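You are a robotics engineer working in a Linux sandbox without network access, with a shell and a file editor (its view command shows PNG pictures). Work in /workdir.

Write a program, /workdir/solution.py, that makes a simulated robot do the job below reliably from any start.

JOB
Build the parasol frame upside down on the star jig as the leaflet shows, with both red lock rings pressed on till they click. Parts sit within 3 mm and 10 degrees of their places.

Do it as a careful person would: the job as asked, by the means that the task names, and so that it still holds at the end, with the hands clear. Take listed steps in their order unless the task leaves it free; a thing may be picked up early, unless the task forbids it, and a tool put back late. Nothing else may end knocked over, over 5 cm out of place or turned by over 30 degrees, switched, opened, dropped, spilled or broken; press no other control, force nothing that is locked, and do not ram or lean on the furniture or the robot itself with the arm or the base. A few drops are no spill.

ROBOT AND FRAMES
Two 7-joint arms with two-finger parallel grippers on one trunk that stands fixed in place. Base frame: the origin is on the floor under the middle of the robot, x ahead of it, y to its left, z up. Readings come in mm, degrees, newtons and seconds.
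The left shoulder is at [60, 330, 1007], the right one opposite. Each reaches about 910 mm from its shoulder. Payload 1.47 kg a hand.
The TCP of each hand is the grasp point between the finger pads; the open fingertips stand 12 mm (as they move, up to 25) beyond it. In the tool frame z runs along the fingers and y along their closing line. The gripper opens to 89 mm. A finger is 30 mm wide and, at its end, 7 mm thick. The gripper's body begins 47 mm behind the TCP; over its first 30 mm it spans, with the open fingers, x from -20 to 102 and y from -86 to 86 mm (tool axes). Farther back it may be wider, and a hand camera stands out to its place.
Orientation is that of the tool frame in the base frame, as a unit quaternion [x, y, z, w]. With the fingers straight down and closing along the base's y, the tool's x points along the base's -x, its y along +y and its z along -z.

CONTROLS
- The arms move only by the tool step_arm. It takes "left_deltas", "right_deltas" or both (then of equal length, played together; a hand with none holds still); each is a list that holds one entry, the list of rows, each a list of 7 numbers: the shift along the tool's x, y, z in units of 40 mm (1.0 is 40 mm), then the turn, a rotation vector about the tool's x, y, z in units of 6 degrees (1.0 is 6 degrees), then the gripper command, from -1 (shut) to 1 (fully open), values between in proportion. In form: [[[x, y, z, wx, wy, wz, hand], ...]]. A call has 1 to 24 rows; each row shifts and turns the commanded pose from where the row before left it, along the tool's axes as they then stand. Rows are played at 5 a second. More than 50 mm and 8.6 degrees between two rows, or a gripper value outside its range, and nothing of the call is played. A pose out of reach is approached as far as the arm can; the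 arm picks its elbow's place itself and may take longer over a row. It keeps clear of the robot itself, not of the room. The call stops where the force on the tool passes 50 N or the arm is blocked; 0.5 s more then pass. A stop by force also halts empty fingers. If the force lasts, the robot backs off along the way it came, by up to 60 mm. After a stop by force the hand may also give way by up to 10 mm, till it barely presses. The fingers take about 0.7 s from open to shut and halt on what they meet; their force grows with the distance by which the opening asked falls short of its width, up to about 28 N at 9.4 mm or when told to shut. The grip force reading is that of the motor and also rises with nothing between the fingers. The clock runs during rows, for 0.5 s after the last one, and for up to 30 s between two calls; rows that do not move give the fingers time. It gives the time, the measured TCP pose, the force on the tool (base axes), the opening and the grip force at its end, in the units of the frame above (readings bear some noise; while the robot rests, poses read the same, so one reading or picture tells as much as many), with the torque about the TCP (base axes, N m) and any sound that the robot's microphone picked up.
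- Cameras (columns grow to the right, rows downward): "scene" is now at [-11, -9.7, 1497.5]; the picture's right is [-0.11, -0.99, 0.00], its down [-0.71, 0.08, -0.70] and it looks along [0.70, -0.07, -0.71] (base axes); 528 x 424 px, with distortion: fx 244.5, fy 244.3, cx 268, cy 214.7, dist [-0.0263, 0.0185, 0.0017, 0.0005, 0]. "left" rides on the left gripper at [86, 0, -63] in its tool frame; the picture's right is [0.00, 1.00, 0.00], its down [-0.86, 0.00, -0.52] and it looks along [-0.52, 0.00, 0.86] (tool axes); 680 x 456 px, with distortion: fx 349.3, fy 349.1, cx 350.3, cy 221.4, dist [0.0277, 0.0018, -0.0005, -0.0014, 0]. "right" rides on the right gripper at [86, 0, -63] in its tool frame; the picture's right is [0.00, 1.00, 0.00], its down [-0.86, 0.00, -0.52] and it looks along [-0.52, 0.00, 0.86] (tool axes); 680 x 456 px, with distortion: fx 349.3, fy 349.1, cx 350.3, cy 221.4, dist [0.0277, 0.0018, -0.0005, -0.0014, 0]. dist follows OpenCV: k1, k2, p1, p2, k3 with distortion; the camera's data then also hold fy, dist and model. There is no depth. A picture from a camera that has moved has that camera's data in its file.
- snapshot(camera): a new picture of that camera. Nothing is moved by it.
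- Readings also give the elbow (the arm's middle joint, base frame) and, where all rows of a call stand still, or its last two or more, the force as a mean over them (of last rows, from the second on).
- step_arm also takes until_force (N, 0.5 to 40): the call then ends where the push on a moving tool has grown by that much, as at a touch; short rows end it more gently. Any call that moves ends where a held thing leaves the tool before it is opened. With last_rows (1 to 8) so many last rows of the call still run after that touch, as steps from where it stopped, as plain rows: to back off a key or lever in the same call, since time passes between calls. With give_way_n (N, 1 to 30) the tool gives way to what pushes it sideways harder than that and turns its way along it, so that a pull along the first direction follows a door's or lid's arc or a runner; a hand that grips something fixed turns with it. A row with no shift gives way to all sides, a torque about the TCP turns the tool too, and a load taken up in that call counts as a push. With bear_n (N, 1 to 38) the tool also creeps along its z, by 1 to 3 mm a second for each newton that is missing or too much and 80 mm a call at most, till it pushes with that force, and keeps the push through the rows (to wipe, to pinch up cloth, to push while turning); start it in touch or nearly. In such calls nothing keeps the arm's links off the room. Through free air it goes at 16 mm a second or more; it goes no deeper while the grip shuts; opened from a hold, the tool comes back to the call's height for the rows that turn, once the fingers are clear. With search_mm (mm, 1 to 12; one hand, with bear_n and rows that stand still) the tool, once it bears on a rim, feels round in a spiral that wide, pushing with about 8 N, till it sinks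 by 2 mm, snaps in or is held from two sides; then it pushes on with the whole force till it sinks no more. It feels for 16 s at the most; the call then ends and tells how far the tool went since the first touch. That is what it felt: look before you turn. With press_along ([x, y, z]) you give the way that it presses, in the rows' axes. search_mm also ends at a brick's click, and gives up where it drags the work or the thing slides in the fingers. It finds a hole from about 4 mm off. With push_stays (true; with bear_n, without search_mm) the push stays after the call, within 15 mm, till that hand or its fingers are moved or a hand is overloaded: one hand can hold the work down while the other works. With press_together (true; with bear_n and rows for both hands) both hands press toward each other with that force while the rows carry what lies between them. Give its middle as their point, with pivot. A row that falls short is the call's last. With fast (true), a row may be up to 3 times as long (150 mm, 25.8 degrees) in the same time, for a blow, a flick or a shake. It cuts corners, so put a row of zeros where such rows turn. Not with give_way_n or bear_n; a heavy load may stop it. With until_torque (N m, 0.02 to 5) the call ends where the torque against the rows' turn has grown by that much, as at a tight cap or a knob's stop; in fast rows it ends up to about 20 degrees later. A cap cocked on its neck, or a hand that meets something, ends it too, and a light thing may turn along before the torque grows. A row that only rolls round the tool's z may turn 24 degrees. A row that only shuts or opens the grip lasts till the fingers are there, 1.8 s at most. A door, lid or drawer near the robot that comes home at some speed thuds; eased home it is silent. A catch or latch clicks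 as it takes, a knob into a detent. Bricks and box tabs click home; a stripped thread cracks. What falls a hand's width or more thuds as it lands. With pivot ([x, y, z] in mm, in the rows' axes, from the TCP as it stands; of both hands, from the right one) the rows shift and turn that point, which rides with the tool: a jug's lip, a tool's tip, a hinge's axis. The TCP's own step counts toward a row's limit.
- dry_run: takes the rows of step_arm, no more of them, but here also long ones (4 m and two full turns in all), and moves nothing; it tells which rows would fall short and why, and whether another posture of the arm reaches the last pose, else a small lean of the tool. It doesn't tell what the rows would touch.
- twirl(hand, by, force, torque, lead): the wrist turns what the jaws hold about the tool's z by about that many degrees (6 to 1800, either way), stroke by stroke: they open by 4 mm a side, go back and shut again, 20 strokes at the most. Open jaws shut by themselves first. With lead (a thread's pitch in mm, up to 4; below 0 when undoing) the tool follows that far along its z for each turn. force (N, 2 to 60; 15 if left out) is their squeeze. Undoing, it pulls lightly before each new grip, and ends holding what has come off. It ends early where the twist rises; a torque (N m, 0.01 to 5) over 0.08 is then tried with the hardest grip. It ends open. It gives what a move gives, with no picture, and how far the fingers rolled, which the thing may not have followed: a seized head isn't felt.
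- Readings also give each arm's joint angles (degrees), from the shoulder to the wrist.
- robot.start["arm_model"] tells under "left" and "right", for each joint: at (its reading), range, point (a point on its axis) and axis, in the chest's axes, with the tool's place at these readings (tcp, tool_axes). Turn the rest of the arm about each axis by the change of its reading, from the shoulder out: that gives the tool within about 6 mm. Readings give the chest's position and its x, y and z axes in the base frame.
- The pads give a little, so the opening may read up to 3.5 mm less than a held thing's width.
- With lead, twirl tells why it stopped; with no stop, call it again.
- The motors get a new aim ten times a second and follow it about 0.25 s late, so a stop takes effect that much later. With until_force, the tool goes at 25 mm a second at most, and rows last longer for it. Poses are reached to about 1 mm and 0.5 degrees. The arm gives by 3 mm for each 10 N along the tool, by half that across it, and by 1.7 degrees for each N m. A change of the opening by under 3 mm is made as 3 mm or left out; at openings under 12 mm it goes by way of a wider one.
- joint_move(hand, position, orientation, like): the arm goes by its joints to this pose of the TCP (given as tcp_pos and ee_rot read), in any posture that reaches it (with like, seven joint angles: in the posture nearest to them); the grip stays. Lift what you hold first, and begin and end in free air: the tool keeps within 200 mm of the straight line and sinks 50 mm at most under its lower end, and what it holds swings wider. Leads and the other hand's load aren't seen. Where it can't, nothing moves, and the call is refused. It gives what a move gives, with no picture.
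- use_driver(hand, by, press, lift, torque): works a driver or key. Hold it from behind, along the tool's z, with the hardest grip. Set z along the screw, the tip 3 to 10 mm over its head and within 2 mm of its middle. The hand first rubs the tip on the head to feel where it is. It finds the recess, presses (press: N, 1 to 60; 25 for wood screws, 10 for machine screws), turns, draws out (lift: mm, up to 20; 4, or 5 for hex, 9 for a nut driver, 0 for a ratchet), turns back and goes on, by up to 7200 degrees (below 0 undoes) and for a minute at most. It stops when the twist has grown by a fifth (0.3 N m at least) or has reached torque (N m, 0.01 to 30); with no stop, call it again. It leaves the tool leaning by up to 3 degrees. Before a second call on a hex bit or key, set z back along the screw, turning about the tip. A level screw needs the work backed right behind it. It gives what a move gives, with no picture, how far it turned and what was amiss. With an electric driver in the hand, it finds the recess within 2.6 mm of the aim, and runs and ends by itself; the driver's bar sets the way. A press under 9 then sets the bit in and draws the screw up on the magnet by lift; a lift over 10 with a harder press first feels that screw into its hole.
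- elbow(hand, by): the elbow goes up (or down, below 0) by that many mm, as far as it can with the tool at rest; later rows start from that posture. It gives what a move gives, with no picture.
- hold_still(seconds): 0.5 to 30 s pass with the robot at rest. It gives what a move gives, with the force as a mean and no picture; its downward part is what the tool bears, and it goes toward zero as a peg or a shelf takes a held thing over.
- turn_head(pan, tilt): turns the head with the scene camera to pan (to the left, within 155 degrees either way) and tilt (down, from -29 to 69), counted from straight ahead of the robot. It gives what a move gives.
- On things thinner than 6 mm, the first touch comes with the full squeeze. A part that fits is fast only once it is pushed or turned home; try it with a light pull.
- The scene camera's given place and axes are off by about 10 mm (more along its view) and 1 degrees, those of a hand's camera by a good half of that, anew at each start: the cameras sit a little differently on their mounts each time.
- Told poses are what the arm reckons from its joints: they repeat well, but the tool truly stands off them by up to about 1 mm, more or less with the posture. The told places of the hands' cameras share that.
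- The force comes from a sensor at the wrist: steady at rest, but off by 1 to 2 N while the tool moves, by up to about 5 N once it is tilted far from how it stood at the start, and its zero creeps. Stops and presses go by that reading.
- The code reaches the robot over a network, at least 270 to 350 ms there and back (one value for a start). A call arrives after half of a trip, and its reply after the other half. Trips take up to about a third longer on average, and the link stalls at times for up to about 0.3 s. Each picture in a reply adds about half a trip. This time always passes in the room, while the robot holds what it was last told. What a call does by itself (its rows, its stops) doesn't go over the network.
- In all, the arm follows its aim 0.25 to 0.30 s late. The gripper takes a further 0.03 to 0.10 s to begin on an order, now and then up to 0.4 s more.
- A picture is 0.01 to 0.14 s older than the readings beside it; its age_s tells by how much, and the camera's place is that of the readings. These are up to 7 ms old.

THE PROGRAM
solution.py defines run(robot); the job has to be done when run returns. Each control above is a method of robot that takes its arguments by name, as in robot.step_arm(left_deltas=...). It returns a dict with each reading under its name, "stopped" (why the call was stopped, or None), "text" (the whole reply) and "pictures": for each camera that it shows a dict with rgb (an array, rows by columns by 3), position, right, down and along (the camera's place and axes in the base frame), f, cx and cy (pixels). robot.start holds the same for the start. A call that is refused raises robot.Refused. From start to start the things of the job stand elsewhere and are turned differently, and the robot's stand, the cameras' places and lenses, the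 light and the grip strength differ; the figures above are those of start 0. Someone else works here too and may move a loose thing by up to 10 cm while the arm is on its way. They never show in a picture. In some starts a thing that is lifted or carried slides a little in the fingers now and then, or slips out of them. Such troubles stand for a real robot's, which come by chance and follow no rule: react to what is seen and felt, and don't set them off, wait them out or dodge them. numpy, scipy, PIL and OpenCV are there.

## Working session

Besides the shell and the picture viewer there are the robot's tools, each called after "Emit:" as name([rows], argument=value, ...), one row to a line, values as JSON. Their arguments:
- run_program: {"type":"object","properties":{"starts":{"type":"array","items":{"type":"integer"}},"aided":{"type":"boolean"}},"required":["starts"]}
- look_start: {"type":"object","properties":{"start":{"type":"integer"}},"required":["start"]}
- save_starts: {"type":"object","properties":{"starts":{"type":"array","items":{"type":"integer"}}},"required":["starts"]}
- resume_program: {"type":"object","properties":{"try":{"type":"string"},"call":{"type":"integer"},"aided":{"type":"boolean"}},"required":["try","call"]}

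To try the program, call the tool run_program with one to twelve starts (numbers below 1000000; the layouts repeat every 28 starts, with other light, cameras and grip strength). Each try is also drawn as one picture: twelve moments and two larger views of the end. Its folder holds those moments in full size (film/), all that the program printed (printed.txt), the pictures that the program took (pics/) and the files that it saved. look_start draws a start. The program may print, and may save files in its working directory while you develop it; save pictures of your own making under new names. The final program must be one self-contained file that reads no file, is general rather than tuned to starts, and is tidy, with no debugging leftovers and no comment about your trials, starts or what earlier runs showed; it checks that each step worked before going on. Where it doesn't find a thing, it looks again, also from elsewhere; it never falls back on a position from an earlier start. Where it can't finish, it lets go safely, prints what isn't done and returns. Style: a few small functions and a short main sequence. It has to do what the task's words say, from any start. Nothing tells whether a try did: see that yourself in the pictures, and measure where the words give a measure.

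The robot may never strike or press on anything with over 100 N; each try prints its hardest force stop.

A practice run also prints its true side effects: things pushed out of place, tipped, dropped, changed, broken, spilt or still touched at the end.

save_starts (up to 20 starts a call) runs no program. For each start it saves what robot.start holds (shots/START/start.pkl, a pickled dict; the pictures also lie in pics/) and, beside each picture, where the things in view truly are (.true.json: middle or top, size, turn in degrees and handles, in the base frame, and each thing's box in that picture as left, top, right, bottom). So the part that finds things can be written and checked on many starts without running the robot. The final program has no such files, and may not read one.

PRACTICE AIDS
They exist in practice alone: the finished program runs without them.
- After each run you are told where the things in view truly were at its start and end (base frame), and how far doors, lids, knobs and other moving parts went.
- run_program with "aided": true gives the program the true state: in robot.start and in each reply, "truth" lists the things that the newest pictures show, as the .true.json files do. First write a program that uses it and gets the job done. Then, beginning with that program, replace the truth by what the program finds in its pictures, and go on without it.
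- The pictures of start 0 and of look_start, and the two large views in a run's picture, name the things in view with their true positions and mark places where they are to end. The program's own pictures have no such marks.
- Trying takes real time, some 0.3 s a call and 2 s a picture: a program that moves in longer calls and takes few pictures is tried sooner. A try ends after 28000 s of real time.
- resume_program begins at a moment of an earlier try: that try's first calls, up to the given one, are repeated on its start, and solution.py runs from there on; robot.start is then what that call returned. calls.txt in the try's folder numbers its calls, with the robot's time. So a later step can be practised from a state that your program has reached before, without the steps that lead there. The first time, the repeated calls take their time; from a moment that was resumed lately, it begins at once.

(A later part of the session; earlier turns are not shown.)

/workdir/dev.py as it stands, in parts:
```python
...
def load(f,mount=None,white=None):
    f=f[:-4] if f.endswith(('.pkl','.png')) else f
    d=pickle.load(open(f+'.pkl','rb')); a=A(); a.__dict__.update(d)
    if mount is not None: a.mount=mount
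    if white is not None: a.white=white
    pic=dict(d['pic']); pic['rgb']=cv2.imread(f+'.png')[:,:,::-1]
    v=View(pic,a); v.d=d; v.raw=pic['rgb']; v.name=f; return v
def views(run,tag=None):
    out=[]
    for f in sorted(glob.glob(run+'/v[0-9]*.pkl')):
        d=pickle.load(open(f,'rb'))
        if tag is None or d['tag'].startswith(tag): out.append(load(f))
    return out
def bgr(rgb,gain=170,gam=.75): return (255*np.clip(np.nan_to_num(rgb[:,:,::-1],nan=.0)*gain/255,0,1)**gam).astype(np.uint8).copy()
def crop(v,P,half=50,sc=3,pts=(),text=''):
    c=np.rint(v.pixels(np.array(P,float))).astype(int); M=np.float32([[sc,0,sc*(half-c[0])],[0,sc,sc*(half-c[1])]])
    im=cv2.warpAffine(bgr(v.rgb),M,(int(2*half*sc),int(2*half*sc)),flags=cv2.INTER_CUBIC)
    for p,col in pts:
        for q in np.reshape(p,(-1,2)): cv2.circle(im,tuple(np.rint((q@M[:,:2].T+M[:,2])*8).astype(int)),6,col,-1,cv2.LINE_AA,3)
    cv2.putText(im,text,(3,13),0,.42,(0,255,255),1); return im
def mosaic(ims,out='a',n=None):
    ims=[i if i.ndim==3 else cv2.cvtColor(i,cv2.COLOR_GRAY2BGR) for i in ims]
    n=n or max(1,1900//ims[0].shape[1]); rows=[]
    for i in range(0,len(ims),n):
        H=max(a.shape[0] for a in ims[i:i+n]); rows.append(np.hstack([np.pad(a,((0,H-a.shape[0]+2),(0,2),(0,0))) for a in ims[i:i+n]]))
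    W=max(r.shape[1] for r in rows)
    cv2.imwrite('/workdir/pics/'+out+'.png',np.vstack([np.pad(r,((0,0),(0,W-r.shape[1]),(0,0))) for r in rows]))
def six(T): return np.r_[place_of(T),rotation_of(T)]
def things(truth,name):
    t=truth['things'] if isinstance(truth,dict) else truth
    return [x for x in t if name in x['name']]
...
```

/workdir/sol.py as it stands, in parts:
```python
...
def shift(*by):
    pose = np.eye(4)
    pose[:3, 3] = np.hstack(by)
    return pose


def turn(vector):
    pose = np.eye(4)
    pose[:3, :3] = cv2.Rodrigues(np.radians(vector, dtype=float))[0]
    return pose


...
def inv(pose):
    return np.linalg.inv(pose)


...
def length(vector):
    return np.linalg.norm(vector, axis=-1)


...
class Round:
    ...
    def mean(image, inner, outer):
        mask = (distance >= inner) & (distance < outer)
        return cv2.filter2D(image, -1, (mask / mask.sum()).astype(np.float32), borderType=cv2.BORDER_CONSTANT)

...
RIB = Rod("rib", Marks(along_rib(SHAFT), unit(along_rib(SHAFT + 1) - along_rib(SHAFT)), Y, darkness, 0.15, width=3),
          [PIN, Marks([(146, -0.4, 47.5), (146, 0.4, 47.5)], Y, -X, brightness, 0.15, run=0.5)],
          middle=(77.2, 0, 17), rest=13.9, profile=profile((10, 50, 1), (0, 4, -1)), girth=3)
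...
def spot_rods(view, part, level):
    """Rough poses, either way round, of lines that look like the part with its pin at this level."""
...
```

```bash
cd /workdir && cat dev.py solution.py t_find.py; cat build.sh
```

```text
"""dev helpers: recording robot, view loading, drawing"""
import sys,pickle,os,time,glob,json
sys.path.insert(0,'/workdir')
import numpy as np, cv2
import sol
from sol import *
np.set_printoptions(precision=2,suppress=True,linewidth=170)
LOG=[]
def log(*a):
    with open('log.txt','a') as f: print(*a,file=f)
class Rec:
    """wraps robot; logs calls"""
    Refused=None; extra=None; tag=''
    def __init__(s,robot): s._r=robot; s.start=robot.start; s.Refused=robot.Refused; s.n=0; s.truth=None; s.last=robot.start; s.npic=0
    def __getattr__(s,name):
        f=getattr(s._r,name)
        def g(**kw):
            r=f(**kw); s.n+=1
            if r.get('truth'): s.truth=r['truth']
            if name not in('snapshot','dry_run'):
                s.last=r
                h='left' if ('left_deltas' in kw or kw.get('hand')=='left') else 'right'
                rows=kw.get(h+'_deltas',[[]])[0]
                snd=[l for l in r['text'].split('\n') if 'sound' in l.lower() or 'click' in l.lower() or 'thud' in l.lower()]
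                log(f"#{s.n} {name} {h} n={len(rows)}",{k:v for k,v in kw.items() if 'deltas' not in k} or '',f"t={r['clock']}",r[h+'_tcp_pos'],'F',r[h+'_ft_force'],'w',r[h+'_width'],'gf',r[h+'_finger_force'],'j',[round(j) for j in r[h+'_joint angles']],(r['stopped'] or '')[:60],snd or '')
            return r
        return g
_look=Arm.look
def look(self):
    r=self.robot.snapshot(camera=self.side); pic=r['pictures'][self.side]
    v=View(pic,self); n=self.robot.npic; self.robot.npic+=1; v.n=n
    tag=getattr(self.robot,'tag','')
    cv2.imwrite(f'v{n:03d}.png',pic['rgb'][:,:,::-1])
    pickle.dump(dict(pic={k:x for k,x in pic.items() if k!='rgb'},side=self.side,mount=self.mount,white=self.white,pose=self.pose,opening=self.opening,truth=r.get('truth'),tag=tag,call=self.robot.n,jig=getattr(self,'jig',None),extra=getattr(self.robot,'extra',None)),open(f'v{n:03d}.pkl','wb'))
    log(f"#{self.robot.n} look v{n:03d} {self.side} {tag}")
    return v
Arm.look=look
class A: pass
def load(f,mount=None,white=None):
    f=f[:-4] if f.endswith(('.pkl','.png')) else f
    d=pickle.load(open(f+'.pkl','rb')); a=A(); a.__dict__.update(d)
    if mount is not None: a.mount=mount
    if white is not None: a.white=white
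    pic=dict(d['pic']); pic['rgb']=cv2.imread(f+'.png')[:,:,::-1]
    v=View(pic,a); v.d=d; v.raw=pic['rgb']; v.name=f; return v
def views(run,tag=None):
    out=[]
    for f in sorted(glob.glob(run+'/v[0-9]*.pkl')):
        d=pickle.load(open(f,'rb'))
        if tag is None or d['tag'].startswith(tag): out.append(load(f))
    return out
def bgr(rgb,gain=170,gam=.75): return (255*np.clip(np.nan_to_num(rgb[:,:,::-1],nan=.0)*gain/255,0,1)**gam).astype(np.uint8).copy()
def crop(v,P,half=50,sc=3,pts=(),text=''):
    c=np.rint(v.pixels(np.array(P,float))).astype(int); M=np.float32([[sc,0,sc*(half-c[0])],[0,sc,sc*(half-c[1])]])
    im=cv2.warpAffine(bgr(v.rgb),M,(int(2*half*sc),int(2*half*sc)),flags=cv2.INTER_CUBIC)
    for p,col in pts:
        for q in np.reshape(p,(-1,2)): cv2.circle(im,tuple(np.rint((q@M[:,:2].T+M[:,2])*8).astype(int)),6,col,-1,cv2.LINE_AA,3)
    cv2.putText(im,text,(3,13),0,.42,(0,255,255),1); return im
def mosaic(ims,out='a',n=None):
    ims=[i if i.ndim==3 else cv2.cvtColor(i,cv2.COLOR_GRAY2BGR) for i in ims]
    n=n or max(1,1900//ims[0].shape[1]); rows=[]
    for i in range(0,len(ims),n):
        H=max(a.shape[0] for a in ims[i:i+n]); rows.append(np.hstack([np.pad(a,((0,H-a.shape[0]+2),(0,2),(0,0))) for a in ims[i:i+n]]))
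    W=max(r.shape[1] for r in rows)
    cv2.imwrite('/workdir/pics/'+out+'.png',np.vstack([np.pad(r,((0,0),(0,W-r.shape[1]),(0,0))) for r in rows]))
def six(T): return np.r_[place_of(T),rotation_of(T)]
def things(truth,name):
    t=truth['things'] if isinstance(truth,dict) else truth
    return [x for x in t if name in x['name']]
def overlay(v,part,T,text='',W=150,shade=False):
    corner,size,shown,valid=part.patch(v,T); sc=W/size
    g=(np.stack(np.meshgrid(range(W),range(W)),-1)+.5)/sc-.5+corner
    im=bgr(cv2.remap(v.rgb,g.astype(np.float32),None,cv2.INTER_CUBIC),gam=.55)
    if shade: im=cv2.cvtColor(cv2.resize((shown[...,0]*130+shown[...,1]*130+~valid[...,0]*60).clip(0,255).astype(np.uint8),(W,W),interpolation=cv2.INTER_CUBIC),cv2.COLOR_GRAY2BGR)
    f=cv2.resize(part.draw(v,T,corner,size),(W*2,W*2),interpolation=cv2.INTER_LINEAR)
    if shade<2:
      for o,col in ((f[...,1]>.5,(255,255,0)),(f.sum(2)>.5,(0,255,255))):
        for c in cv2.findContours(o.astype(np.uint8),cv2.RETR_LIST,cv2.CHAIN_APPROX_NONE)[0]: cv2.polylines(im,[c*4],True,col,1,cv2.LINE_AA,3)
    cv2.putText(im,text,(2,11),0,.38,(255,255,255),1); return im
PARTS={'notch':NOTCH,'runner':RUNNER,'ring':RING}
sol.log=log; sol.six=six
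def tr(R,name,near=None):
    t=things(R.truth,name) if R.truth else []
    if near is not None and t: t=[min(t,key=lambda t:length(np.array(t['centre'])-near))]
    return [(t['centre'],t['yaw'],t.get('tilt'),t['foot_top_z']) for t in t]
def save(R,name,*arms):
    pickle.dump((R.n,[{k:v for k,v in a.__dict__.items() if k!='robot'} for a in arms]),open(name+'.ck','wb')); log('CHECK',name,R.n)
def restore(R,f,*arms):
    n,ds=pickle.load(open('/workdir/runs/'+f+'.ck','rb')); R.n=n
    for a,d in zip(arms,ds): a.__dict__.update(d)
import sys; sys.path.insert(0,'/workdir')
from dev import *
import traceback
def guard(f,R,a,part,k):
    for i in range(2):
        try: return f(R,a,part,k)
        except Trouble as e:
            print('!',part.name,k,e); log('TROUBLE',part.name,k,e); R.tag='trouble'; a.look()
            if a.grip==0 and a.opening>1: a.feel(shift(-Z*(a.aim[2,3]-800))@a.aim,4,step=4)
            a.fingers(max(a.opening+10,20)); a.go(a.aloft(a.aim))
def mount(R,a,part,height):
    n=part.name
    R.tag='find '+n; pose,v=find_round(a,part); log('pose',six(pose),tilt_of(pose))
    R.tag='pre '+n; held=take_round(a,part,pose,v); log('held',six(held))
    R.tag='inhand '+n; a.heard=''; thread(a,part,held,height)
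    R.tag='after '+n; p,v,home=on_post(a,part,height); log('RES',n,home,'snap' in a.heard,tr(R,n,carry(a.jig,Z*height)))
    if not home: print(n,'not home')
def rod(R,a,part,k):
    n=part.name; R.tag='find '+n
    pose=find_rod(a,part); held,tilt=rod_grip(a,part,pose,k); log('plan',six(held),six(tilt))
    R.tag='pre '+n; held=take_rod(a,part,pose,held); log('held',six(held))
    R.tag='inhand %s %d'%(n,k); insert(a,part,held,k,tilt)
    R.tag='after %s %d'%(n,k); on_spoke(a,part,k); S=a.jig@rod_seat(part,k); t=tr(R,n,carry(S,part.middle))[0]
    log('RES',n,k,carry(inv(a.jig@turn(Z*60*k)),t[0]).round(1),t[3],round(wrap(t[1]-bearing(S[:,0]))),t[2])
def run(robot):
    R=Rec(robot); L,Rt=Arm(R,'left'),Arm(R,'right')
    Rt.park(); R.tag='over'
    jig=find_jig(L)
    R.tag='cal'; calibrate(L,jig)
    guard(mount,R,L,NOTCH,COLLAR); save(R,'notch',L,Rt)
    for k in range(6): guard(rod,R,L,RIB,k)
    save(R,'ribs',L,Rt)
    guard(mount,R,L,RING,COLLAR+11)
    L.park(); R.tag='cal'; calibrate(Rt,L.jig); save(R,'ring',L,Rt)
    guard(mount,R,Rt,RUNNER,SHOULDER); save(R,'runner',L,Rt)
    for k in range(6): guard(rod,R,Rt,STRETCHER,k)
    save(R,'stretchers',L,Rt)
    guard(mount,R,Rt,RING,SHOULDER+11); Rt.park()
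from dev import *
part,name,off={'rib':(RIB,'rib',-75.5),'str':(STRETCHER,'stretcher',-42)}[sys.argv[1]]
from multiprocessing import Pool
def one(f):
    v=load(f); lev=v.d['jig'][2,3]+part.rest if v.d.get('jig') is not None else 745.8+part.rest
    P=find_rods(v,part,lev)
    tr=[shift(t['centre'][:2],lev)@turn(Z*t['yaw'])@shift(off*X) for t in things(v.d['truth'],name) if t['foot_top_z'][0]<761 and t['foot_top_z'][0]>755]
    E=[]
    for p in P:
        if v.d.get('jig') is not None and length(place_of(p-v.d['jig']))<100: continue
        d=min((six(inv(T@shift(-off*X))@p@shift(-off*X)) for T in tr),key=lambda d:length(d[:2])); E.append(np.r_[d[[0,1,5]],match(v,part,p)])
    return f,len(tr),np.array(E).reshape(-1,5)
fs=[]
for r in sorted(glob.glob('runs/02[14]_start*'))+sys.argv[2:]:
    fs+=[f for f in sorted(glob.glob(r+'/v*.pkl')) if pickle.load(open(f,'rb'))['tag']=='find '+name][:3:2]
for r in sorted(glob.glob('runs/011_start*')):
    fs+=[f for f in sorted(glob.glob(r+'/v*.pkl')) if (d:=pickle.load(open(f,'rb')))['tag']=='rack' and d['side']==('left' if name=='rib' else 'right')]
with Pool(2) as p: res=p.map(one,fs)
good=0;tot=0;G=[]
for f,n,E in res:
    bad=(abs(E[:,:3])>[4,3,2]).any(1); good+=(~bad).sum(); tot+=n; G+=list(E[~bad])
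    if bad.any() or len(E)<n: print(f[5:],n,len(E),[list(e.round(1).tolist()) for e in E[bad]])
print(good,tot,np.mean(G,0),np.std(G,0),np.min(G,0))
#!/bin/bash
cd /workdir; python3 - <<'P'
import glob
open('sol.py','w').write('\n\n'.join(open(f).read() for f in sorted(glob.glob('src/[a-z]_*.py'))))
P
```

```bash
cd /workdir && grep -hE 'pull' runs/024_start*/log.txt | awk '{print $2}' | sort -n | tr '\n' ' ' | cut -c1-1500; echo; grep -E 'TROUBLE|on_post|thread' runs/024_start*/log.txt | cut -c10-170; ls runs/024_start23 | head -50 | tr '\n' ' '
```

```text
1.4006928924049624 1.4139222942057699 1.8995260900313338 2.4084718047228924 2.597905872390436 2.7745769220149605 2.778403349886995 2.915466222280982 3.1099110070245968 3.20014326641181 3.2006205312222176 3.4153264955145666 3.6014047027995293 3.606462474697625 3.7387446007537566 3.827644970219726 3.8374350996016253 3.8999555086719444 3.900309600923332 4.000472608686088 4.190458635307065 4.263417758582214 4.806224349246658 4.896892354656868 5.198745812610597 5.42050076018634 5.50702259309503 5.793401534413716 5.918937976466492 6.03537957236797 7.184469021509833 11.015139745266888 

start10/log.txt:thread 0 [-22.05   1.5   31.45  67.56 115.36  31.41]
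start10/log.txt:on_post [ 0.26 -0.28 14.26  0.   -0.    0.42] 0.10010702
start10/log.txt:TROUBLE rib 5 the rib is not in the fingers
start10/log.txt:thread 4.6894760059201825 [ -17.65    0.97   26.79 -106.63   89.17  -50.77]
start10/log.txt:on_post [ 0.13  0.06 26.22 -0.   -0.   -1.54] 0.044924263
start10/log.txt:thread 0 [-22.91   0.48  30.63 -68.34 118.72 -29.28]
start10/log.txt:on_post [-0.67  0.13 54.81  0.   -0.   10.36] 0.2714983
start10/log.txt:thread 0 [ -17.18    0.53   25.6  -160.56    0.36  -81.11]
start10/log.txt:on_post [-0.08  0.48 73.63 -0.    0.    4.07] 0.22222617
start13/log.txt:thread 3.978075403389454 [-22.16   0.36  32.14 128.32  73.82  54.16]
start13/log.txt:on_post [ 0.5  -0.21 12.6   0.    0.   -0.46] 0.16460717
start13/log.txt:TROUBLE rib 1 the rib is not in the fingers
start13/log.txt:TROUBLE rib 1 the rib has moved
start16/log.txt:thread 0 [-23.7    0.51  30.84 127.29  74.04  54.71]
start16/log.txt:on_post [ 0.64 -0.27 13.33  0.    0.    1.02] 0.13102649
start16/log.txt:TROUBLE rib 2 the rib is not in the fingers
start16/log.txt:TROUBLE rib 2 the rib is not in the fingers
start16/log.txt:TROUBLE rib 3 the rib has moved
start18/log.txt:thread 4.660900171293003 [ -22.62   -0.06   31.78 -127.33   73.24  -55.49]
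start18/log.txt:on_post [ 0.15 -0.17 13.99 -0.    0.    1.06] 0.12023192
start18/log.txt:TROUBLE rib 3 the rib has moved
start2/log.txt:thread 0 [-23.32   0.2   31.45 133.67  62.29  61.33]
start2/log.txt:on_post [ 0.62  0.07 13.3  -0.    0.    0.28] 0.12693536
start2/log.txt:TROUBLE rib 0 the rib has moved
start23/log.txt:thread 85.84953913704479 [-23.17   0.    32.12  45.42 125.77  20.11]
start23/log.txt:on_post [ 0.08  0.01 10.2   0.    0.    3.45] 4.4329996
start23/log.txt:TROUBLE rib 2 the rib has moved
start25/log.txt:thread 0 [-22.99   0.36  31.36 128.12  73.49  54.65]
start25/log.txt:on_post [ 0.25  0.   14.67  0.    0.    0.47] 0.10387069
start25/log.txt:TROUBLE rib 3 the rib has moved
start27/log.txt:thread 0 [ -22.66    1.16   32.26 -128.1    73.75  -54.4 ]
start27/log.txt:on_post [ 0.73  0.38 14.29 -0.    0.    0.36] 0.11963284
start27/log.txt:TROUBLE rib 2 the rib has moved
start5/log.txt:thread 3.5027236636116976 [-23.64  -0.13  33.41 126.32  75.58  53.88]
start5/log.txt:on_post [ 0.71  0.1   8.52 -0.   -0.   51.97] 0.22838959
start5/log.txt:TROUBLE rib 5 the rib has moved
start9/log.txt:thread 4.7549855984178695 [-22.88  -0.13  30.48 165.46   0.64  70.42]
start9/log.txt:on_post [ 0.71  0.52 13.81 -0.    0.   60.97] 0.14257105
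start9/log.txt:TROUBLE rib 2 the rib is not in the fingers
start9/log.txt:TROUBLE rib 2 the rib is not in the fingers
start9/log.txt:TROUBLE rib 3 the rib is not in the fingers
start9/log.txt:TROUBLE rib 3 the rib is not in the fingers
start9/log.txt:TROUBLE rib 4 the rib is not in the fingers
start9/log.txt:TROUBLE rib 4 the rib has moved
calls.txt film film.png log.txt notch.ck pics printed.txt solution.py v000.pkl v000.png v001.pkl v001.png v002.pkl v002.png v003.pkl v003.png v004.pkl v004.png v005.pkl v005.png v006.pkl v006.png v007.pkl v007.png v008.pkl v008.png v009.pkl v009.png v010.pkl v010.png v011.pkl v011.png v012.pkl v012.png v013.pkl v013.png v014.pkl v014.png v015.pkl v015.png v016.pkl v016.png v017.pkl v017.png v018.pkl v018.png v019.pkl v019.png v020.pkl v020.png 
```

```bash
cd /workdir && sed -n 1,70p runs/024_start23/log.txt | cut -c1-220
```

```text
#1 step_arm right n=24  t=5.6 [393.7, -449.9, 1037.3] F [0.0, -0.2, 0.0] w 88.8 gf 0.0 j [15, -28, -28, 128, -13, 77, -33]  
#2 step_arm right n=6  t=7.6 [400.1, -500.1, 1021.4] F [0.0, -0.3, 0.0] w 88.8 gf 0.1 j [8, -22, -30, 127, -11, 73, -16]  
#3 step_arm left n=24  t=13.5 [525.6, 24.3, 1076.8] F [-0.1, -0.1, 0.1] w 88.8 gf 0.1 j [52, -7, -18, 118, -3, 38, 1]  
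#4 step_arm left n=2  t=14.8 [526.9, 22.2, 1077.2] F [-0.1, 0.1, 0.4] w 88.8 gf 0.0 j [52, -7, -18, 118, -4, 38, 2]  
#5 look v000 left over
#6 step_arm left n=15  t=19.3 [672.0, -57.5, 930.1] F [-0.2, 0.2, 0.3] w 88.8 gf 0.0 j [39, 46, -11, 60, 8, 62, -73]  
#7 look v001 left cal
#8 step_arm left n=16  t=24.2 [632.7, 24.7, 924.5] F [0.1, -0.3, 0.1] w 88.8 gf 0.1 j [10, 25, 26, 125, 26, -26, -39]  
#9 step_arm left n=5  t=26.1 [633.2, 25.0, 857.9] F [-0.2, -0.1, 0.4] w 88.8 gf 0.1 j [9, 36, 26, 124, 20, -35, -37]  
#10 look v002 left cal
#11 step_arm left n=13  t=30.2 [719.5, -12.2, 950.7] F [-0.1, 0.0, 0.1] w 88.8 gf 0.1 j [46, 46, -31, 64, 27, 55, -12]  
#12 look v003 left cal
#13 step_arm left n=15  t=34.6 [729.6, 52.2, 929.4] F [-0.3, 0.0, 0.2] w 88.8 gf 0.1 j [43, 52, -40, 58, 35, 68, 56]  
#14 look v004 left cal
#15 step_arm left n=12  t=38.6 [623.8, 306.1, 1027.4] F [-0.2, 0.0, -0.3] w 88.8 gf 0.0 j [60, -6, -57, 123, -10, 29, 7]  
#16 look v005 left find notch
#17 step_arm left n=11  t=42.3 [546.8, 260.6, 924.7] F [-0.3, 0.1, 0.3] w 88.8 gf 0.1 j [71, -2, -63, 129, -2, 40, -37]  
#18 step_arm left n=5  t=44.2 [547.6, 260.2, 870.9] F [-0.5, 0.2, 0.2] w 88.8 gf 0.0 j [69, 10, -61, 132, 16, 32, -50]  
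#19 look v006 left find notch
#20 step_arm left n=14  t=48.4 [515.2, 278.6, 925.4] F [0.0, 0.2, 0.1] w 88.8 gf 0.0 j [45, -17, -43, 150, -38, 14, 28]  
#21 step_arm left n=5  t=50.4 [514.9, 278.5, 845.6] F [-0.3, 0.0, 0.2] w 88.8 gf 0.0 j [44, 1, -42, 155, -22, -7, 18]  
#22 look v007 left find notch
pose [558.29 274.7  748.92  -9.39 -31.16  48.35] 31.556827061912482
#23 step_arm left n=24  t=59.1 [537.1, 273.6, 925.8] F [-0.2, 0.3, 0.2] w 47.2 gf 0.1 j [112, -38, -93, 113, -37, 71, -99]  
#24 step_arm left n=8  t=61.6 [543.6, 272.0, 925.2] F [0.1, 0.2, 0.3] w 47.2 gf 0.0 j [123, -50, -96, 100, -40, 88, -134]  
#25 step_arm left n=5  t=63.5 [544.2, 272.9, 835.8] F [0.0, 0.2, 0.6] w 47.2 gf 0.1 j [125, -55, -103, 106, -47, 78, -132]  
#26 look v008 left pre notch
#27 step_arm left n=4  t=65.8 [543.3, 274.7, 805.3] F [-0.2, 0.3, 0.3] w 29.1 gf 0.1 j [126, -58, -106, 107, -50, 76, -132]  
#28 step_arm left n=7 {'until_force': 3} t=68.1 [543.2, 274.2, 784.8] F [0.1, 0.4, 0.4] w 29.1 gf 0.1 j [126, -59, -108, 108, -52, 74, -131]  
#29 step_arm left n=2  t=69.6 [543.2, 274.4, 785.0] F [-0.1, 0.4, 0.4] w 16.8 gf 27.6 j [126, -59, -108, 108, -52, 74, -131]  
#30 step_arm left n=7  t=71.9 [543.7, 274.7, 845.1] F [0.0, 0.2, 0.5] w 16.8 gf 28.0 j [124, -54, -102, 106, -46, 79, -133]  
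held [-22.25   0.34  32.27  44.93 129.02  18.51]
#31 look v009 left inhand notch
#32 step_arm left n=24  t=76.4 [626.1, 135.3, 924.5] F [0.0, 0.0, 0.2] w 0.0 gf 21.6 j [135, -52, -104, 98, -34, 58, -85] stopped in row 14 (left hand): the held thing left the tool; 
#33 step_arm left n=5  t=78.3 [625.4, 134.8, 995.5] F [0.0, 0.2, 0.2] w 0.0 gf 21.5 j [135, -49, -98, 91, -30, 67, -85]  
#34 joint_move left n=0 {'hand': 'left', 'position': [710.3014964109622, -8.650763418230245, 995.0], 'like': [27.50868050360703, 0.0, 0.0, 100.0, 0.0, 70.0, -42.35467525322673], 'orientation': [0.749615505697689, -0.5235
#35 step_arm left n=6  t=84.1 [710.3, -8.7, 904.8] F [-0.2, 0.2, 0.2] w 0.0 gf 21.9 j [-1, 42, 30, 87, 38, 28, -83]  
#36 look v010 left inhand notch
#37 step_arm left n=4  t=86.5 [711.3, -7.8, 899.0] F [0.0, 0.1, 0.1] w 0.0 gf 21.7 j [-1, 43, 30, 87, 38, 28, -84]  
#38 step_arm left n=24 {'until_force': 6} t=89.2 [712.1, -8.2, 881.4] F [-0.1, 0.1, 1.0] w 0.0 gf 22.2 j [-1, 45, 31, 87, 38, 26, -86] stopped in row 9 (left hand): the force on the tool changed  
thread 85.84953913704479 [-23.17   0.    32.12  45.42 125.77  20.11]
#39 step_arm left n=2  t=90.8 [711.1, -8.3, 881.5] F [-0.1, 0.1, 0.1] w 26.8 gf 0.0 j [-1, 45, 30, 87, 38, 27, -85]  
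#40 step_arm left n=5  t=92.8 [711.6, -8.0, 911.7] F [0.1, 0.2, -0.2] w 26.8 gf 0.1 j [-1, 42, 30, 86, 37, 29, -82]  
#41 step_arm left n=14  t=96.5 [642.7, 21.5, 925.1] F [0.1, -0.3, 0.2] w 88.8 gf 0.1 j [17, 24, 21, 117, 50, -16, -50]  
#42 step_arm left n=5  t=98.4 [643.3, 21.0, 867.0] F [0.0, 0.0, 0.3] w 88.8 gf 0.2 j [7, 34, 32, 118, 39, -25, -46]  
#43 look v011 left after notch
on_post [ 0.08  0.01 10.2   0.    0.    3.45] 4.4329996
RES notch False False [([675.0, 45.0, 756.0], 155.0, 0, [746.0, 766.0])]
CHECK notch 43
#44 step_arm left n=14  t=103.0 [623.6, 305.7, 978.8] F [-0.2, -0.1, 0.3] w 88.8 gf 0.1 j [49, 0, -46, 128, 1, 21, 0]  
#45 look v012 left find rib
plan [-102.54    0.     -9.97 -173.87    0.    -46.59] [ 0.    0.    0.   -5.   -2.   -0.09]
#46 step_arm left n=8  t=107.1 [740.5, 195.0, 924.3] F [-0.3, -0.2, 0.3] w 88.8 gf 0.0 j [46, 35, -39, 97, 23, 28, 4]  
#47 step_arm left n=5  t=109.3 [740.0, 195.4, 847.5] F [0.4, -0.1, 0.5] w 88.8 gf 0.1 j [41, 41, -32, 99, 27, 18, 1]  
#48 look v013 left pre rib
#49 step_arm left n=4  t=111.6 [739.7, 196.4, 821.7] F [0.1, -0.1, 0.7] w 14.8 gf 0.1 j [40, 43, -30, 99, 28, 16, 1]  
#50 step_arm left n=7 {'until_force': 3} t=113.9 [739.6, 196.2, 802.1] F [0.1, 0.0, 0.6] w 14.8 gf 0.0 j [38, 45, -28, 98, 29, 14, 0]  
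#51 step_arm left n=2  t=115.4 [739.6, 196.1, 802.2] F [0.1, -0.1, 0.6] w 2.8 gf 24.8 j [38, 45, -28, 98, 29, 14, 0]  
#52 step_arm left n=7  t=117.7 [740.5, 196.1, 862.2] F [-0.1, -0.2, 0.2] w 2.8 gf 25.2 j [42, 40, -34, 98, 27, 21, 1]  
held [-101.84    0.     -9.48  173.99   -0.     46.12]
#53 step_arm left n=12  t=121.1 [797.3, 40.5, 925.3] F [0.3, -0.3, 0.3] w 2.8 gf 24.9 j [44, 66, -46, 44, 20, 57, 53]  
#54 step_arm left n=6  t=123.2 [802.6, 38.6, 833.6] F [-0.2, -0.1, 0.5] w 2.8 gf 24.9 j [44, 73, -44, 45, 20, 49, 56]  
#55 look v014 left inhand rib 0
in hand [-0.22  0.49 -0.   -0.   -0.    0.  ] (0.24, 0.5)
#56 step_arm left n=4  t=125.5 [801.6, 38.1, 824.4] F [0.0, -0.5, 0.5] w 2.8 gf 24.3 j [44, 73, -44, 47, 20, 47, 56]  
#57 step_arm left n=4  t=127.1 [799.7, 36.9, 820.5] F [-0.1, -0.1, 0.3] w 2.8 gf 24.5 j [45, 73, -44, 47, 20, 47, 57]  
#58 step_arm left n=3  t=128.6 [799.5, 38.2, 820.6] F [0.3, -0.1, 0.6] w 2.8 gf 25.0 j [45, 73, -44, 48, 20, 46, 57]  
#59 step_arm left n=3  t=130.1 [799.6, 37.4, 820.7] F [0.0, 0.0, 0.4] w 2.8 gf 25.0 j [45, 73, -44, 47, 20, 47, 57]  
  pin  [10.82 -0.16 28.21] [ 0.  -0.   0.4]
#60 step_arm left n=11 {'until_force': 4} t=132.6 [800.3, 35.3, 815.7] F [1.1, -2.4, 1.3] w 2.8 gf 25.5 j [45, 74, -44, 48, 20, 46, 57] stopped in row 8 (left hand): the force on the tool changed  
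```

```bash
cd /workdir && grep -l 'left the tool' runs/*/log.txt; grep -h 'left the tool' runs/*/log.txt | cut -c1-250; sed -n 30,34p runs/024_start23/calls.txt | cut -c1-400; cat runs/024_start23/printed.txt | head; ls runs | tr '\n' ' '; du -sh runs; df -h /workdir | tail -1
```

```text
runs/024_start23/log.txt
#32 step_arm left n=24  t=76.4 [626.1, 135.3, 924.5] F [0.0, 0.0, 0.2] w 0.0 gf 21.6 j [135, -52, -104, 98, -34, 58, -85] stopped in row 14 (left hand): the held thing left the tool; 
30 71.9 s step_arm
31 72.3 s snapshot
32 76.4 s step_arm
33 78.3 s step_arm
34 82.0 s joint_move
notch not home
! rib 2 the rib has moved
Traceback (most recent call last):
  File "solution.py", line 6, in guard
    try: return f(R,a,part,k)
                ~^^^^^^^^^^^^
  File "solution.py", line 21, in rod
    R.tag='pre '+n; held=take_rod(a,part,pose,held); log('held',six(held))
                         ~~~~~~~~^^^^^^^^^^^^^^^^^^
  File "/workdir/sol.py", line 905, in take_rod
002_start1 004_start0 005_start0 006_start0 007_start0 008_start0 009_start0 009_start28 010_start12 010_start13 010_start16 010_start18 010_start19 010_start2 010_start23 010_start24 010_start27 010_start5 010_start6 010_start8 011_start10 011_start13 011_start15 011_start16 011_start18 011_start19 011_start2 011_start24 011_start6 011_start8 012_start0 012_start10 012_start13 013_start6 014_start6 015_start6 016_start6 017_start6 018_start25 018_start6 019_start25 019_start6 020_start25 021_start25 021_start6 022_start6 023_start6 024_start10 024_start13 024_start16 024_start18 024_start2 024_start23 024_start25 024_start27 024_start5 024_start9 1.2G	runs
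/dev/vda        252G  2.7G   79G   4% /
```

```bash
cd /workdir && for s in 9 10 16 5 13 27 18 2 25; do echo == $s; grep -E '^RES (rib|str)|  pull|in hand' runs/024_start$s/log.txt | awk '/in hand/{h=$0; sub(/.*\] /,"",h); hh=$0; sub(/\].*/,"",hh); sub(/.*\[/,"",hh); split(hh,q," "); printf "%5.1f %5.1f ", q[1],q[2]} /pull/{printf "pull %.1f ",$2} /RES/{print}' | cut -c1-120; done
```

```text
== 9
  0.5  -0.3 pull 3.7 RES rib 0 [86.3 -0.8 46.7] [766.0, 820.0] 0 0
  0.0   0.0 pull 3.2 RES rib 1 [86.5  0.  46.7] [766.0, 820.0] 0 0
== 10
 -0.4  -1.2 pull 2.9 RES rib 0 [84.1  0.7 45.1] [765.0, 820.0] 0 0
  0.0  -0.0 pull 3.6 RES rib 1 [85.8  0.4 45.1] [765.0, 820.0] 0 0
 -1.0   0.1 pull 2.8 RES rib 2 [85.9  0.1 45.1] [765.0, 820.0] 0 0
 -0.0  -0.0 pull 3.1 RES rib 3 [86.6 -1.  46.1] [766.0, 820.0] 0 0
  0.1  -0.3 pull 4.8 RES rib 4 [84.4 -0.4 45.1] [765.0, 820.0] 0 0
 -0.1  -1.1 pull 11.0 RES rib 5 [83.7  0.4 45.1] [765.0, 820.0] 0 0
  3.1  -0.8 pull 6.0 RES stretcher 0 [47.1 -1.2 54. ] [783.0, 817.0] 0 21
 -0.9  -0.4 pull 3.9 RES stretcher 1 [48.4  0.5 54. ] [783.0, 817.0] 0 21
 -3.1   0.1 pull 3.8 RES stretcher 2 [50.8  0.6 54. ] [783.0, 817.0] 0 21
 -3.1   0.3 pull 5.5 RES stretcher 3 [51.6 -0.4 54. ] [783.0, 817.0] 0 21
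 -3.2   0.2 pull 3.2 RES stretcher 4 [50.4 -0.6 54. ] [783.0, 817.0] 0 21
  5.3  -0.2 pull 4.3 RES stretcher 5 [49.7 -0.6 54. ] [783.0, 817.0] 0 21
== 16
 -0.2   0.1 pull 2.4 RES rib 0 [85.8 -0.2 46.2] [765.0, 820.0] 0 0
 -0.0   0.0 pull 1.4 RES rib 1 [85.6  0.3 46.2] [765.0, 820.0] 0 0
== 5
 -1.0   1.0 pull 5.4 RES rib 0 [84.4  0.4 47.4] [765.0, 820.0] 0 0
 -1.3   1.2 pull 3.4 RES rib 1 [86.5  0.  47.4] [765.0, 820.0] 0 0
 -1.4   0.9 pull 3.8 RES rib 2 [85.7 -1.  47.4] [765.0, 820.0] 0 0
 -1.1   1.6 pull 5.9 RES rib 3 [87.2 -2.6 48.4] [766.0, 820.0] 0 0
 -3.9   1.6 pull 7.2 RES rib 4 [85.9 -2.6 48.4] [766.0, 820.0] -1 0
== 13
 -0.2   0.0 pull 4.2 RES rib 0 [85.6  0.5 46.2] [765.0, 820.0] 0 0
== 27
 -0.4  -2.5 pull 2.8 RES rib 0 [86.2  0.7 45.8] [766.0, 820.0] 0 0
 -0.7  -1.8 pull 3.6 RES rib 1 [84.4  1.  44.8] [765.0, 820.0] 0 0
== 18
 -0.1  -0.3 pull 1.9 RES rib 0 [85.1 -0.2 45.8] [765.0, 820.0] 0 0
  0.0  -0.0 pull 4.0 RES rib 1 [85.9  0.5 46.8] [766.0, 820.0] 0 0
 -1.4  -0.0 pull 5.2 RES rib 2 [86.2  0.4 45.8] [765.0, 820.0] 0 0
== 2
== 25
 -0.9   0.3 pull 4.9 RES rib 0 [85.4 -0.8 46.6] [765.0, 820.0] 0 0
 -0.2   0.8 pull 3.9 RES rib 1 [84.3 -0.4 46.6] [765.0, 820.0] 0 0
 -4.6   0.2 pull 5.8 RES rib 2 [86.2 -0.1 47.6] [766.0, 820.0] 0 0
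```

```bash
cd /workdir && cat > /tmp/v.py <<'E'
from dev import *
ims=[]
for s in (5,9,2,25,13,27):
    v=views(f'runs/024_start{s}','find rib')[0]
    t=things(v.d['truth'],'rib'); c=np.mean([x['centre'] for x in t],0)
    ims.append(crop(v,c,half=130,sc=2.2,text=str(s)))
mosaic(ims,'a',3)
E
python3 /tmp/v.py 2>&1 | tail -3 || true; PYTHONPATH=/workdir python3 /tmp/v.py
```

```text
Traceback (most recent call last):
  File "/tmp/v.py", line 1, in <module>
    from dev import *
  File "/workdir/dev.py", line 4, in <module>
    import numpy as np, cv2
ModuleNotFoundError: No module named 'cv2'
```

View /workdir/pics/a.png

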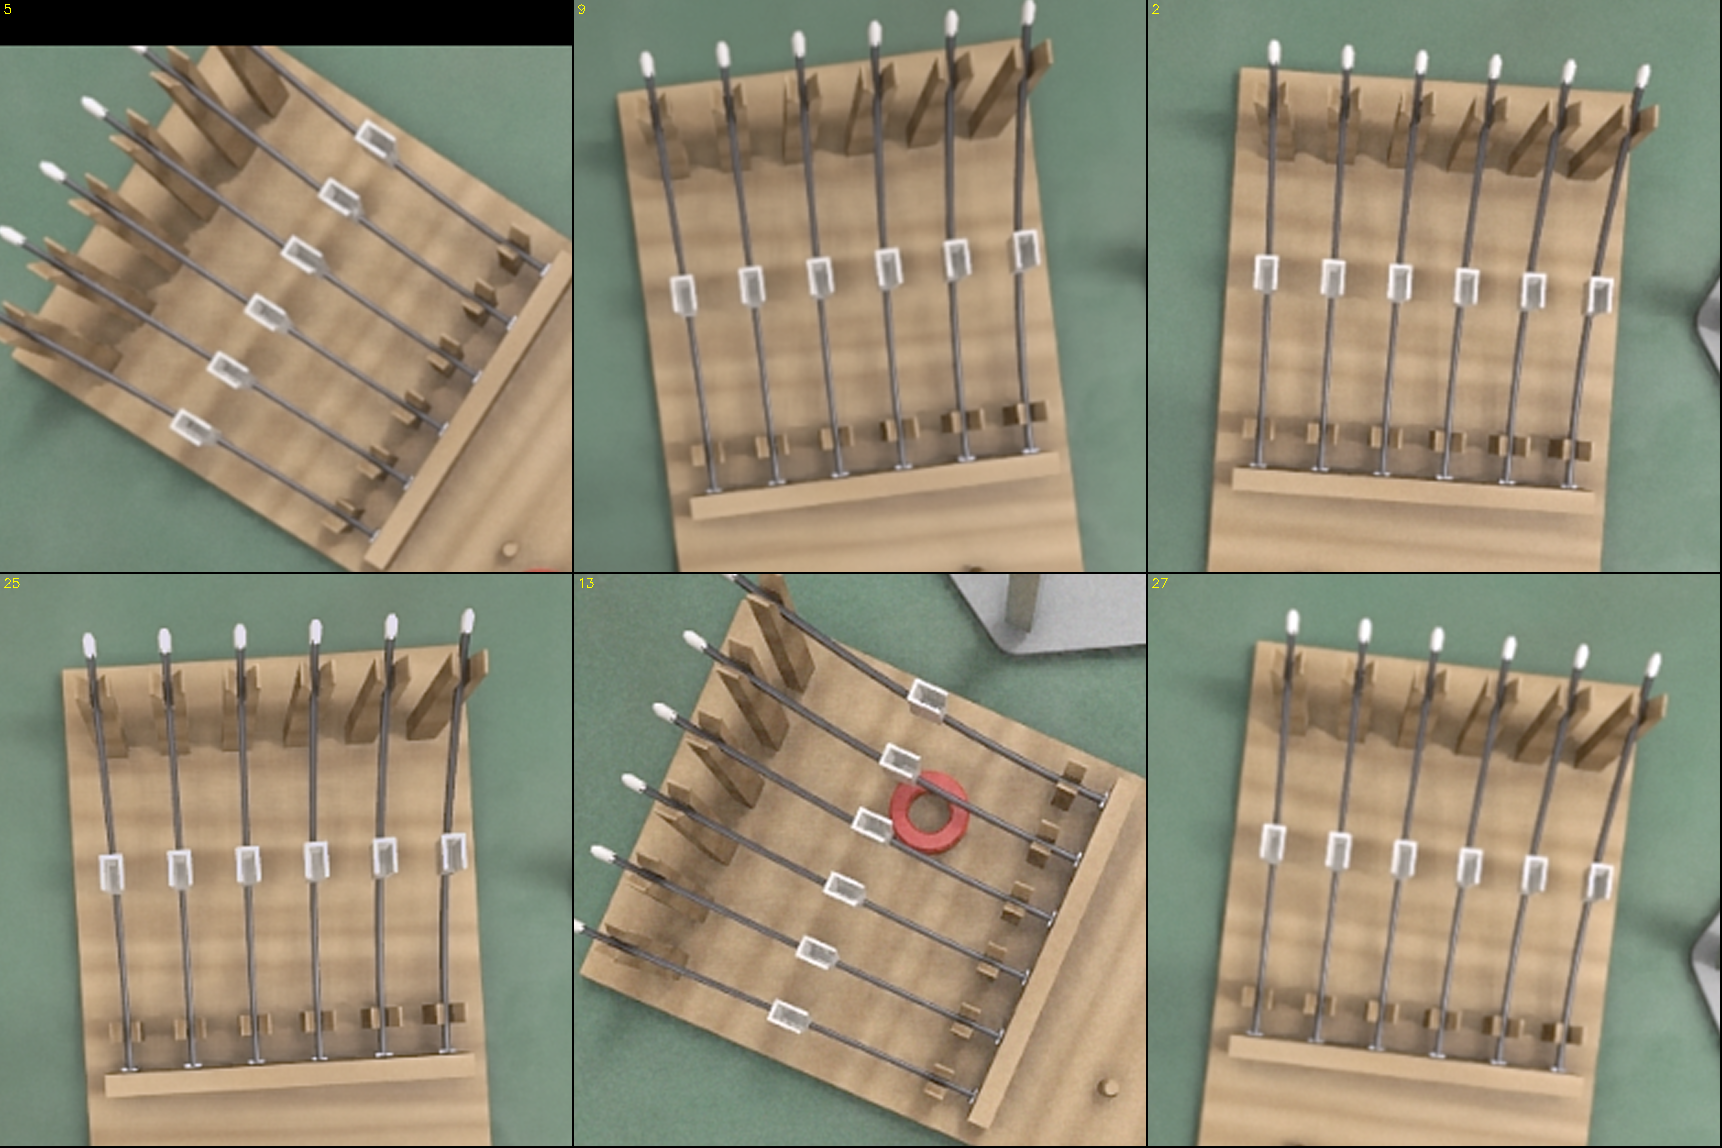

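```bash
cd /workdir && cat > /tmp/v.py <<'E'
from dev import *
import sol
from multiprocessing import Pool
fs=[]
for r in sorted(glob.glob('runs/02[14]_start*')):
    fs+=[f for f in sorted(glob.glob(r+'/v*.pkl')) if pickle.load(open(f,'rb'))['tag']=='find rib'][:3:2]
def one(f):
    v=load(f); lev=v.d['jig'][2,3]+RIB.rest
    tr=[shift(t['centre'][:2],lev)@turn(Z*t['yaw'])@shift(-75.5*X) for t in things(v.d['truth'],'rib') if 755<t['foot_top_z'][0]<761]
    S=spot_rods(v,RIB,lev); out=[]
    for T in tr:
        d=min((six(inv(T)@p)+0 for w in S for p in w),key=lambda d:length(d[:2])) if S else np.zeros(6)+99
        out.append(d[[0,1,5]])
    return f,len(S),np.array(out)
with Pool(2) as p:
    for f,n,o in p.map(one,fs): print(f[5:],n,' '.join('%5.1f,%4.1f,%4.1f'%tuple(x) for x in o))
E
python3 /tmp/v.py
```

```text
021_start25/v012.pkl 12  -4.5, 0.7, 0.0  -5.5, 0.7, 0.0  -2.5, 1.7, 0.0  -1.7, 5.7,-3.0  -2.1, 5.7,-3.0  -1.0, 9.2,-6.0
021_start25/v022.pkl 10  -3.0, 0.2, 0.0  -6.0, 1.2, 0.0  -3.0, 1.2, 0.0  -5.2, 5.3,-3.0
021_start6/v013.pkl 12  -2.2,-2.9, 2.0  -5.5, 1.4,-1.0  -5.3, 2.5,-1.0  -3.0, 2.6,-1.0  -2.3, 6.6,-4.0  -2.4, 6.8,-4.0
021_start6/v023.pkl 8  -4.4,-3.2, 2.0  -4.8,-3.1, 2.0   3.6, 2.0,-1.0  -3.1, 2.2,-1.0
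024_start10/v012.pkl 12  -3.4,-1.0, 0.0  -0.4,-0.0, 0.0  -3.4, 3.5,-3.0  -0.8, 3.3,-3.0   0.4, 7.2,-6.0  -0.2, 8.2,-6.0
024_start10/v020.pkl 11  -3.1,-2.2, 1.0  -1.1,-1.1, 1.0   0.7, 3.1,-2.0  -0.7, 3.1,-2.0
024_start13/v012.pkl 11  -2.5,-23.4,-2.0  -2.6, 2.6,-2.0  -0.6, 2.6,-2.0  -3.7, 6.4,-5.0  -7.0, 7.7,-5.0   3.2,10.7,-8.0
024_start13/v019.pkl 9   4.9,-24.1,-2.0   4.8, 1.9,-2.0  -0.2, 2.1,-2.0  -5.3, 6.0,-5.0  -6.6, 7.1,-5.0
024_start16/v012.pkl 11   4.4,-0.7, 1.0   4.0,-22.7,-2.0   4.3, 3.4,-2.0  -1.0, 7.8,-5.0  -1.0, 7.8,-5.0   1.1,11.2,-8.0
024_start16/v020.pkl 10  -0.4, 3.3,-89.0  -1.0, 4.4,-2.0  -1.6, 4.5,-2.0  -3.0, 6.9,-5.0
024_start18/v012.pkl 11   2.6,-3.1, 2.0   2.0,22.9, 2.0  -0.9, 2.2,-1.0  -5.2, 5.8,-4.0  -0.5, 6.5,-4.0   2.5, 9.9,-7.0
024_start18/v020.pkl 10  -3.7,-2.2, 2.0  -0.7,-22.7,-1.0  -1.2, 3.3,-1.0  -4.4, 6.8,-4.0
024_start2/v012.pkl 12   4.4,-2.2, 2.0   5.4, 1.8,-1.0  -1.9, 2.9,-1.0  -2.7, 6.1,-4.0  -1.3, 7.0,-4.0   3.2,10.2,-7.0
024_start23/v012.pkl 10 -10.0,-25.0,-1.0 -10.3, 0.1,-1.0  -1.9, 0.0,-1.0  -3.1, 4.1,-4.0  -2.1, 4.1,-4.0   0.0, 8.4,-7.0
024_start23/v020.pkl 11   2.0, 1.0,-91.0  -5.8, 1.0,-1.0  -2.5, 0.0,-1.0  -2.7, 4.1,-4.0
024_start25/v012.pkl 11  -1.8, 0.1, 0.0  -2.8, 2.1, 0.0  -2.0,-20.9,-3.0  -2.0, 5.1,-3.0  -2.3, 6.0,-3.0  -1.1, 9.5,-6.0
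024_start25/v020.pkl 11  -5.6, 1.2, 0.0  -5.6, 2.2, 0.0  -5.3, 5.3,-3.0  -2.6, 6.2,-3.0
024_start27/v012.pkl 8  -4.7,-0.1,-1.0  -4.3,25.8,-1.0  -3.5,-20.6,-4.0  -3.0, 5.4,-4.0  -2.8, 8.7,-7.0  -3.4, 9.7,-7.0
024_start27/v020.pkl 7  46.4,-0.1, 1.0   3.6,-22.6,-2.0   3.2, 2.4,-2.0  -3.9, 9.4,-6.0
024_start5/v012.pkl 1   1.5,-124.6,-4.0   1.0,-98.6,-4.0   0.4,-72.6,-4.0   0.9,-46.6,-4.0   0.3,-20.6,-4.0   0.8, 5.4,-4.0
024_start5/v020.pkl 2  -1.1,-76.6,-2.0  -1.2,-50.6,-2.0  -0.3,-24.6,-2.0  -0.3, 1.4,-2.0
024_start9/v012.pkl 7  49.2,-24.6, 0.0  -0.3,-45.8,-3.0  -0.3,-19.8,-3.0  -0.3, 6.2,-3.0   0.9, 9.5,-6.0   0.3,10.5,-6.0
024_start9/v020.pkl 10   1.7, 2.7,-90.0  -4.6,-20.4,-3.0  -4.6, 5.6,-3.0  -4.0, 5.5,-3.0
```

```bash
cd /workdir && python3 t_find.py str | tail -8; cat > /tmp/v.py <<'E'
from dev import *
ims=[]
for r in ('024_start10','021_start6'):
  for tag in ('find stretcher','pre stretcher','inhand stretcher 2','after stretcher 5'):
    v=views(f'runs/{r}',tag)[0]
    ims.append(cv2.resize(bgr(v.rgb),None,fx=.7,fy=.7,interpolation=cv2.INTER_AREA))
mosaic(ims,'a',4)
E
python3 /tmp/v.py
```

```text
74 74 [ 0.72  0.02 -0.1   1.    1.  ] [0.98 0.83 0.29 0.   0.  ] [-0.91 -1.69 -0.5   1.    1.  ]
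```

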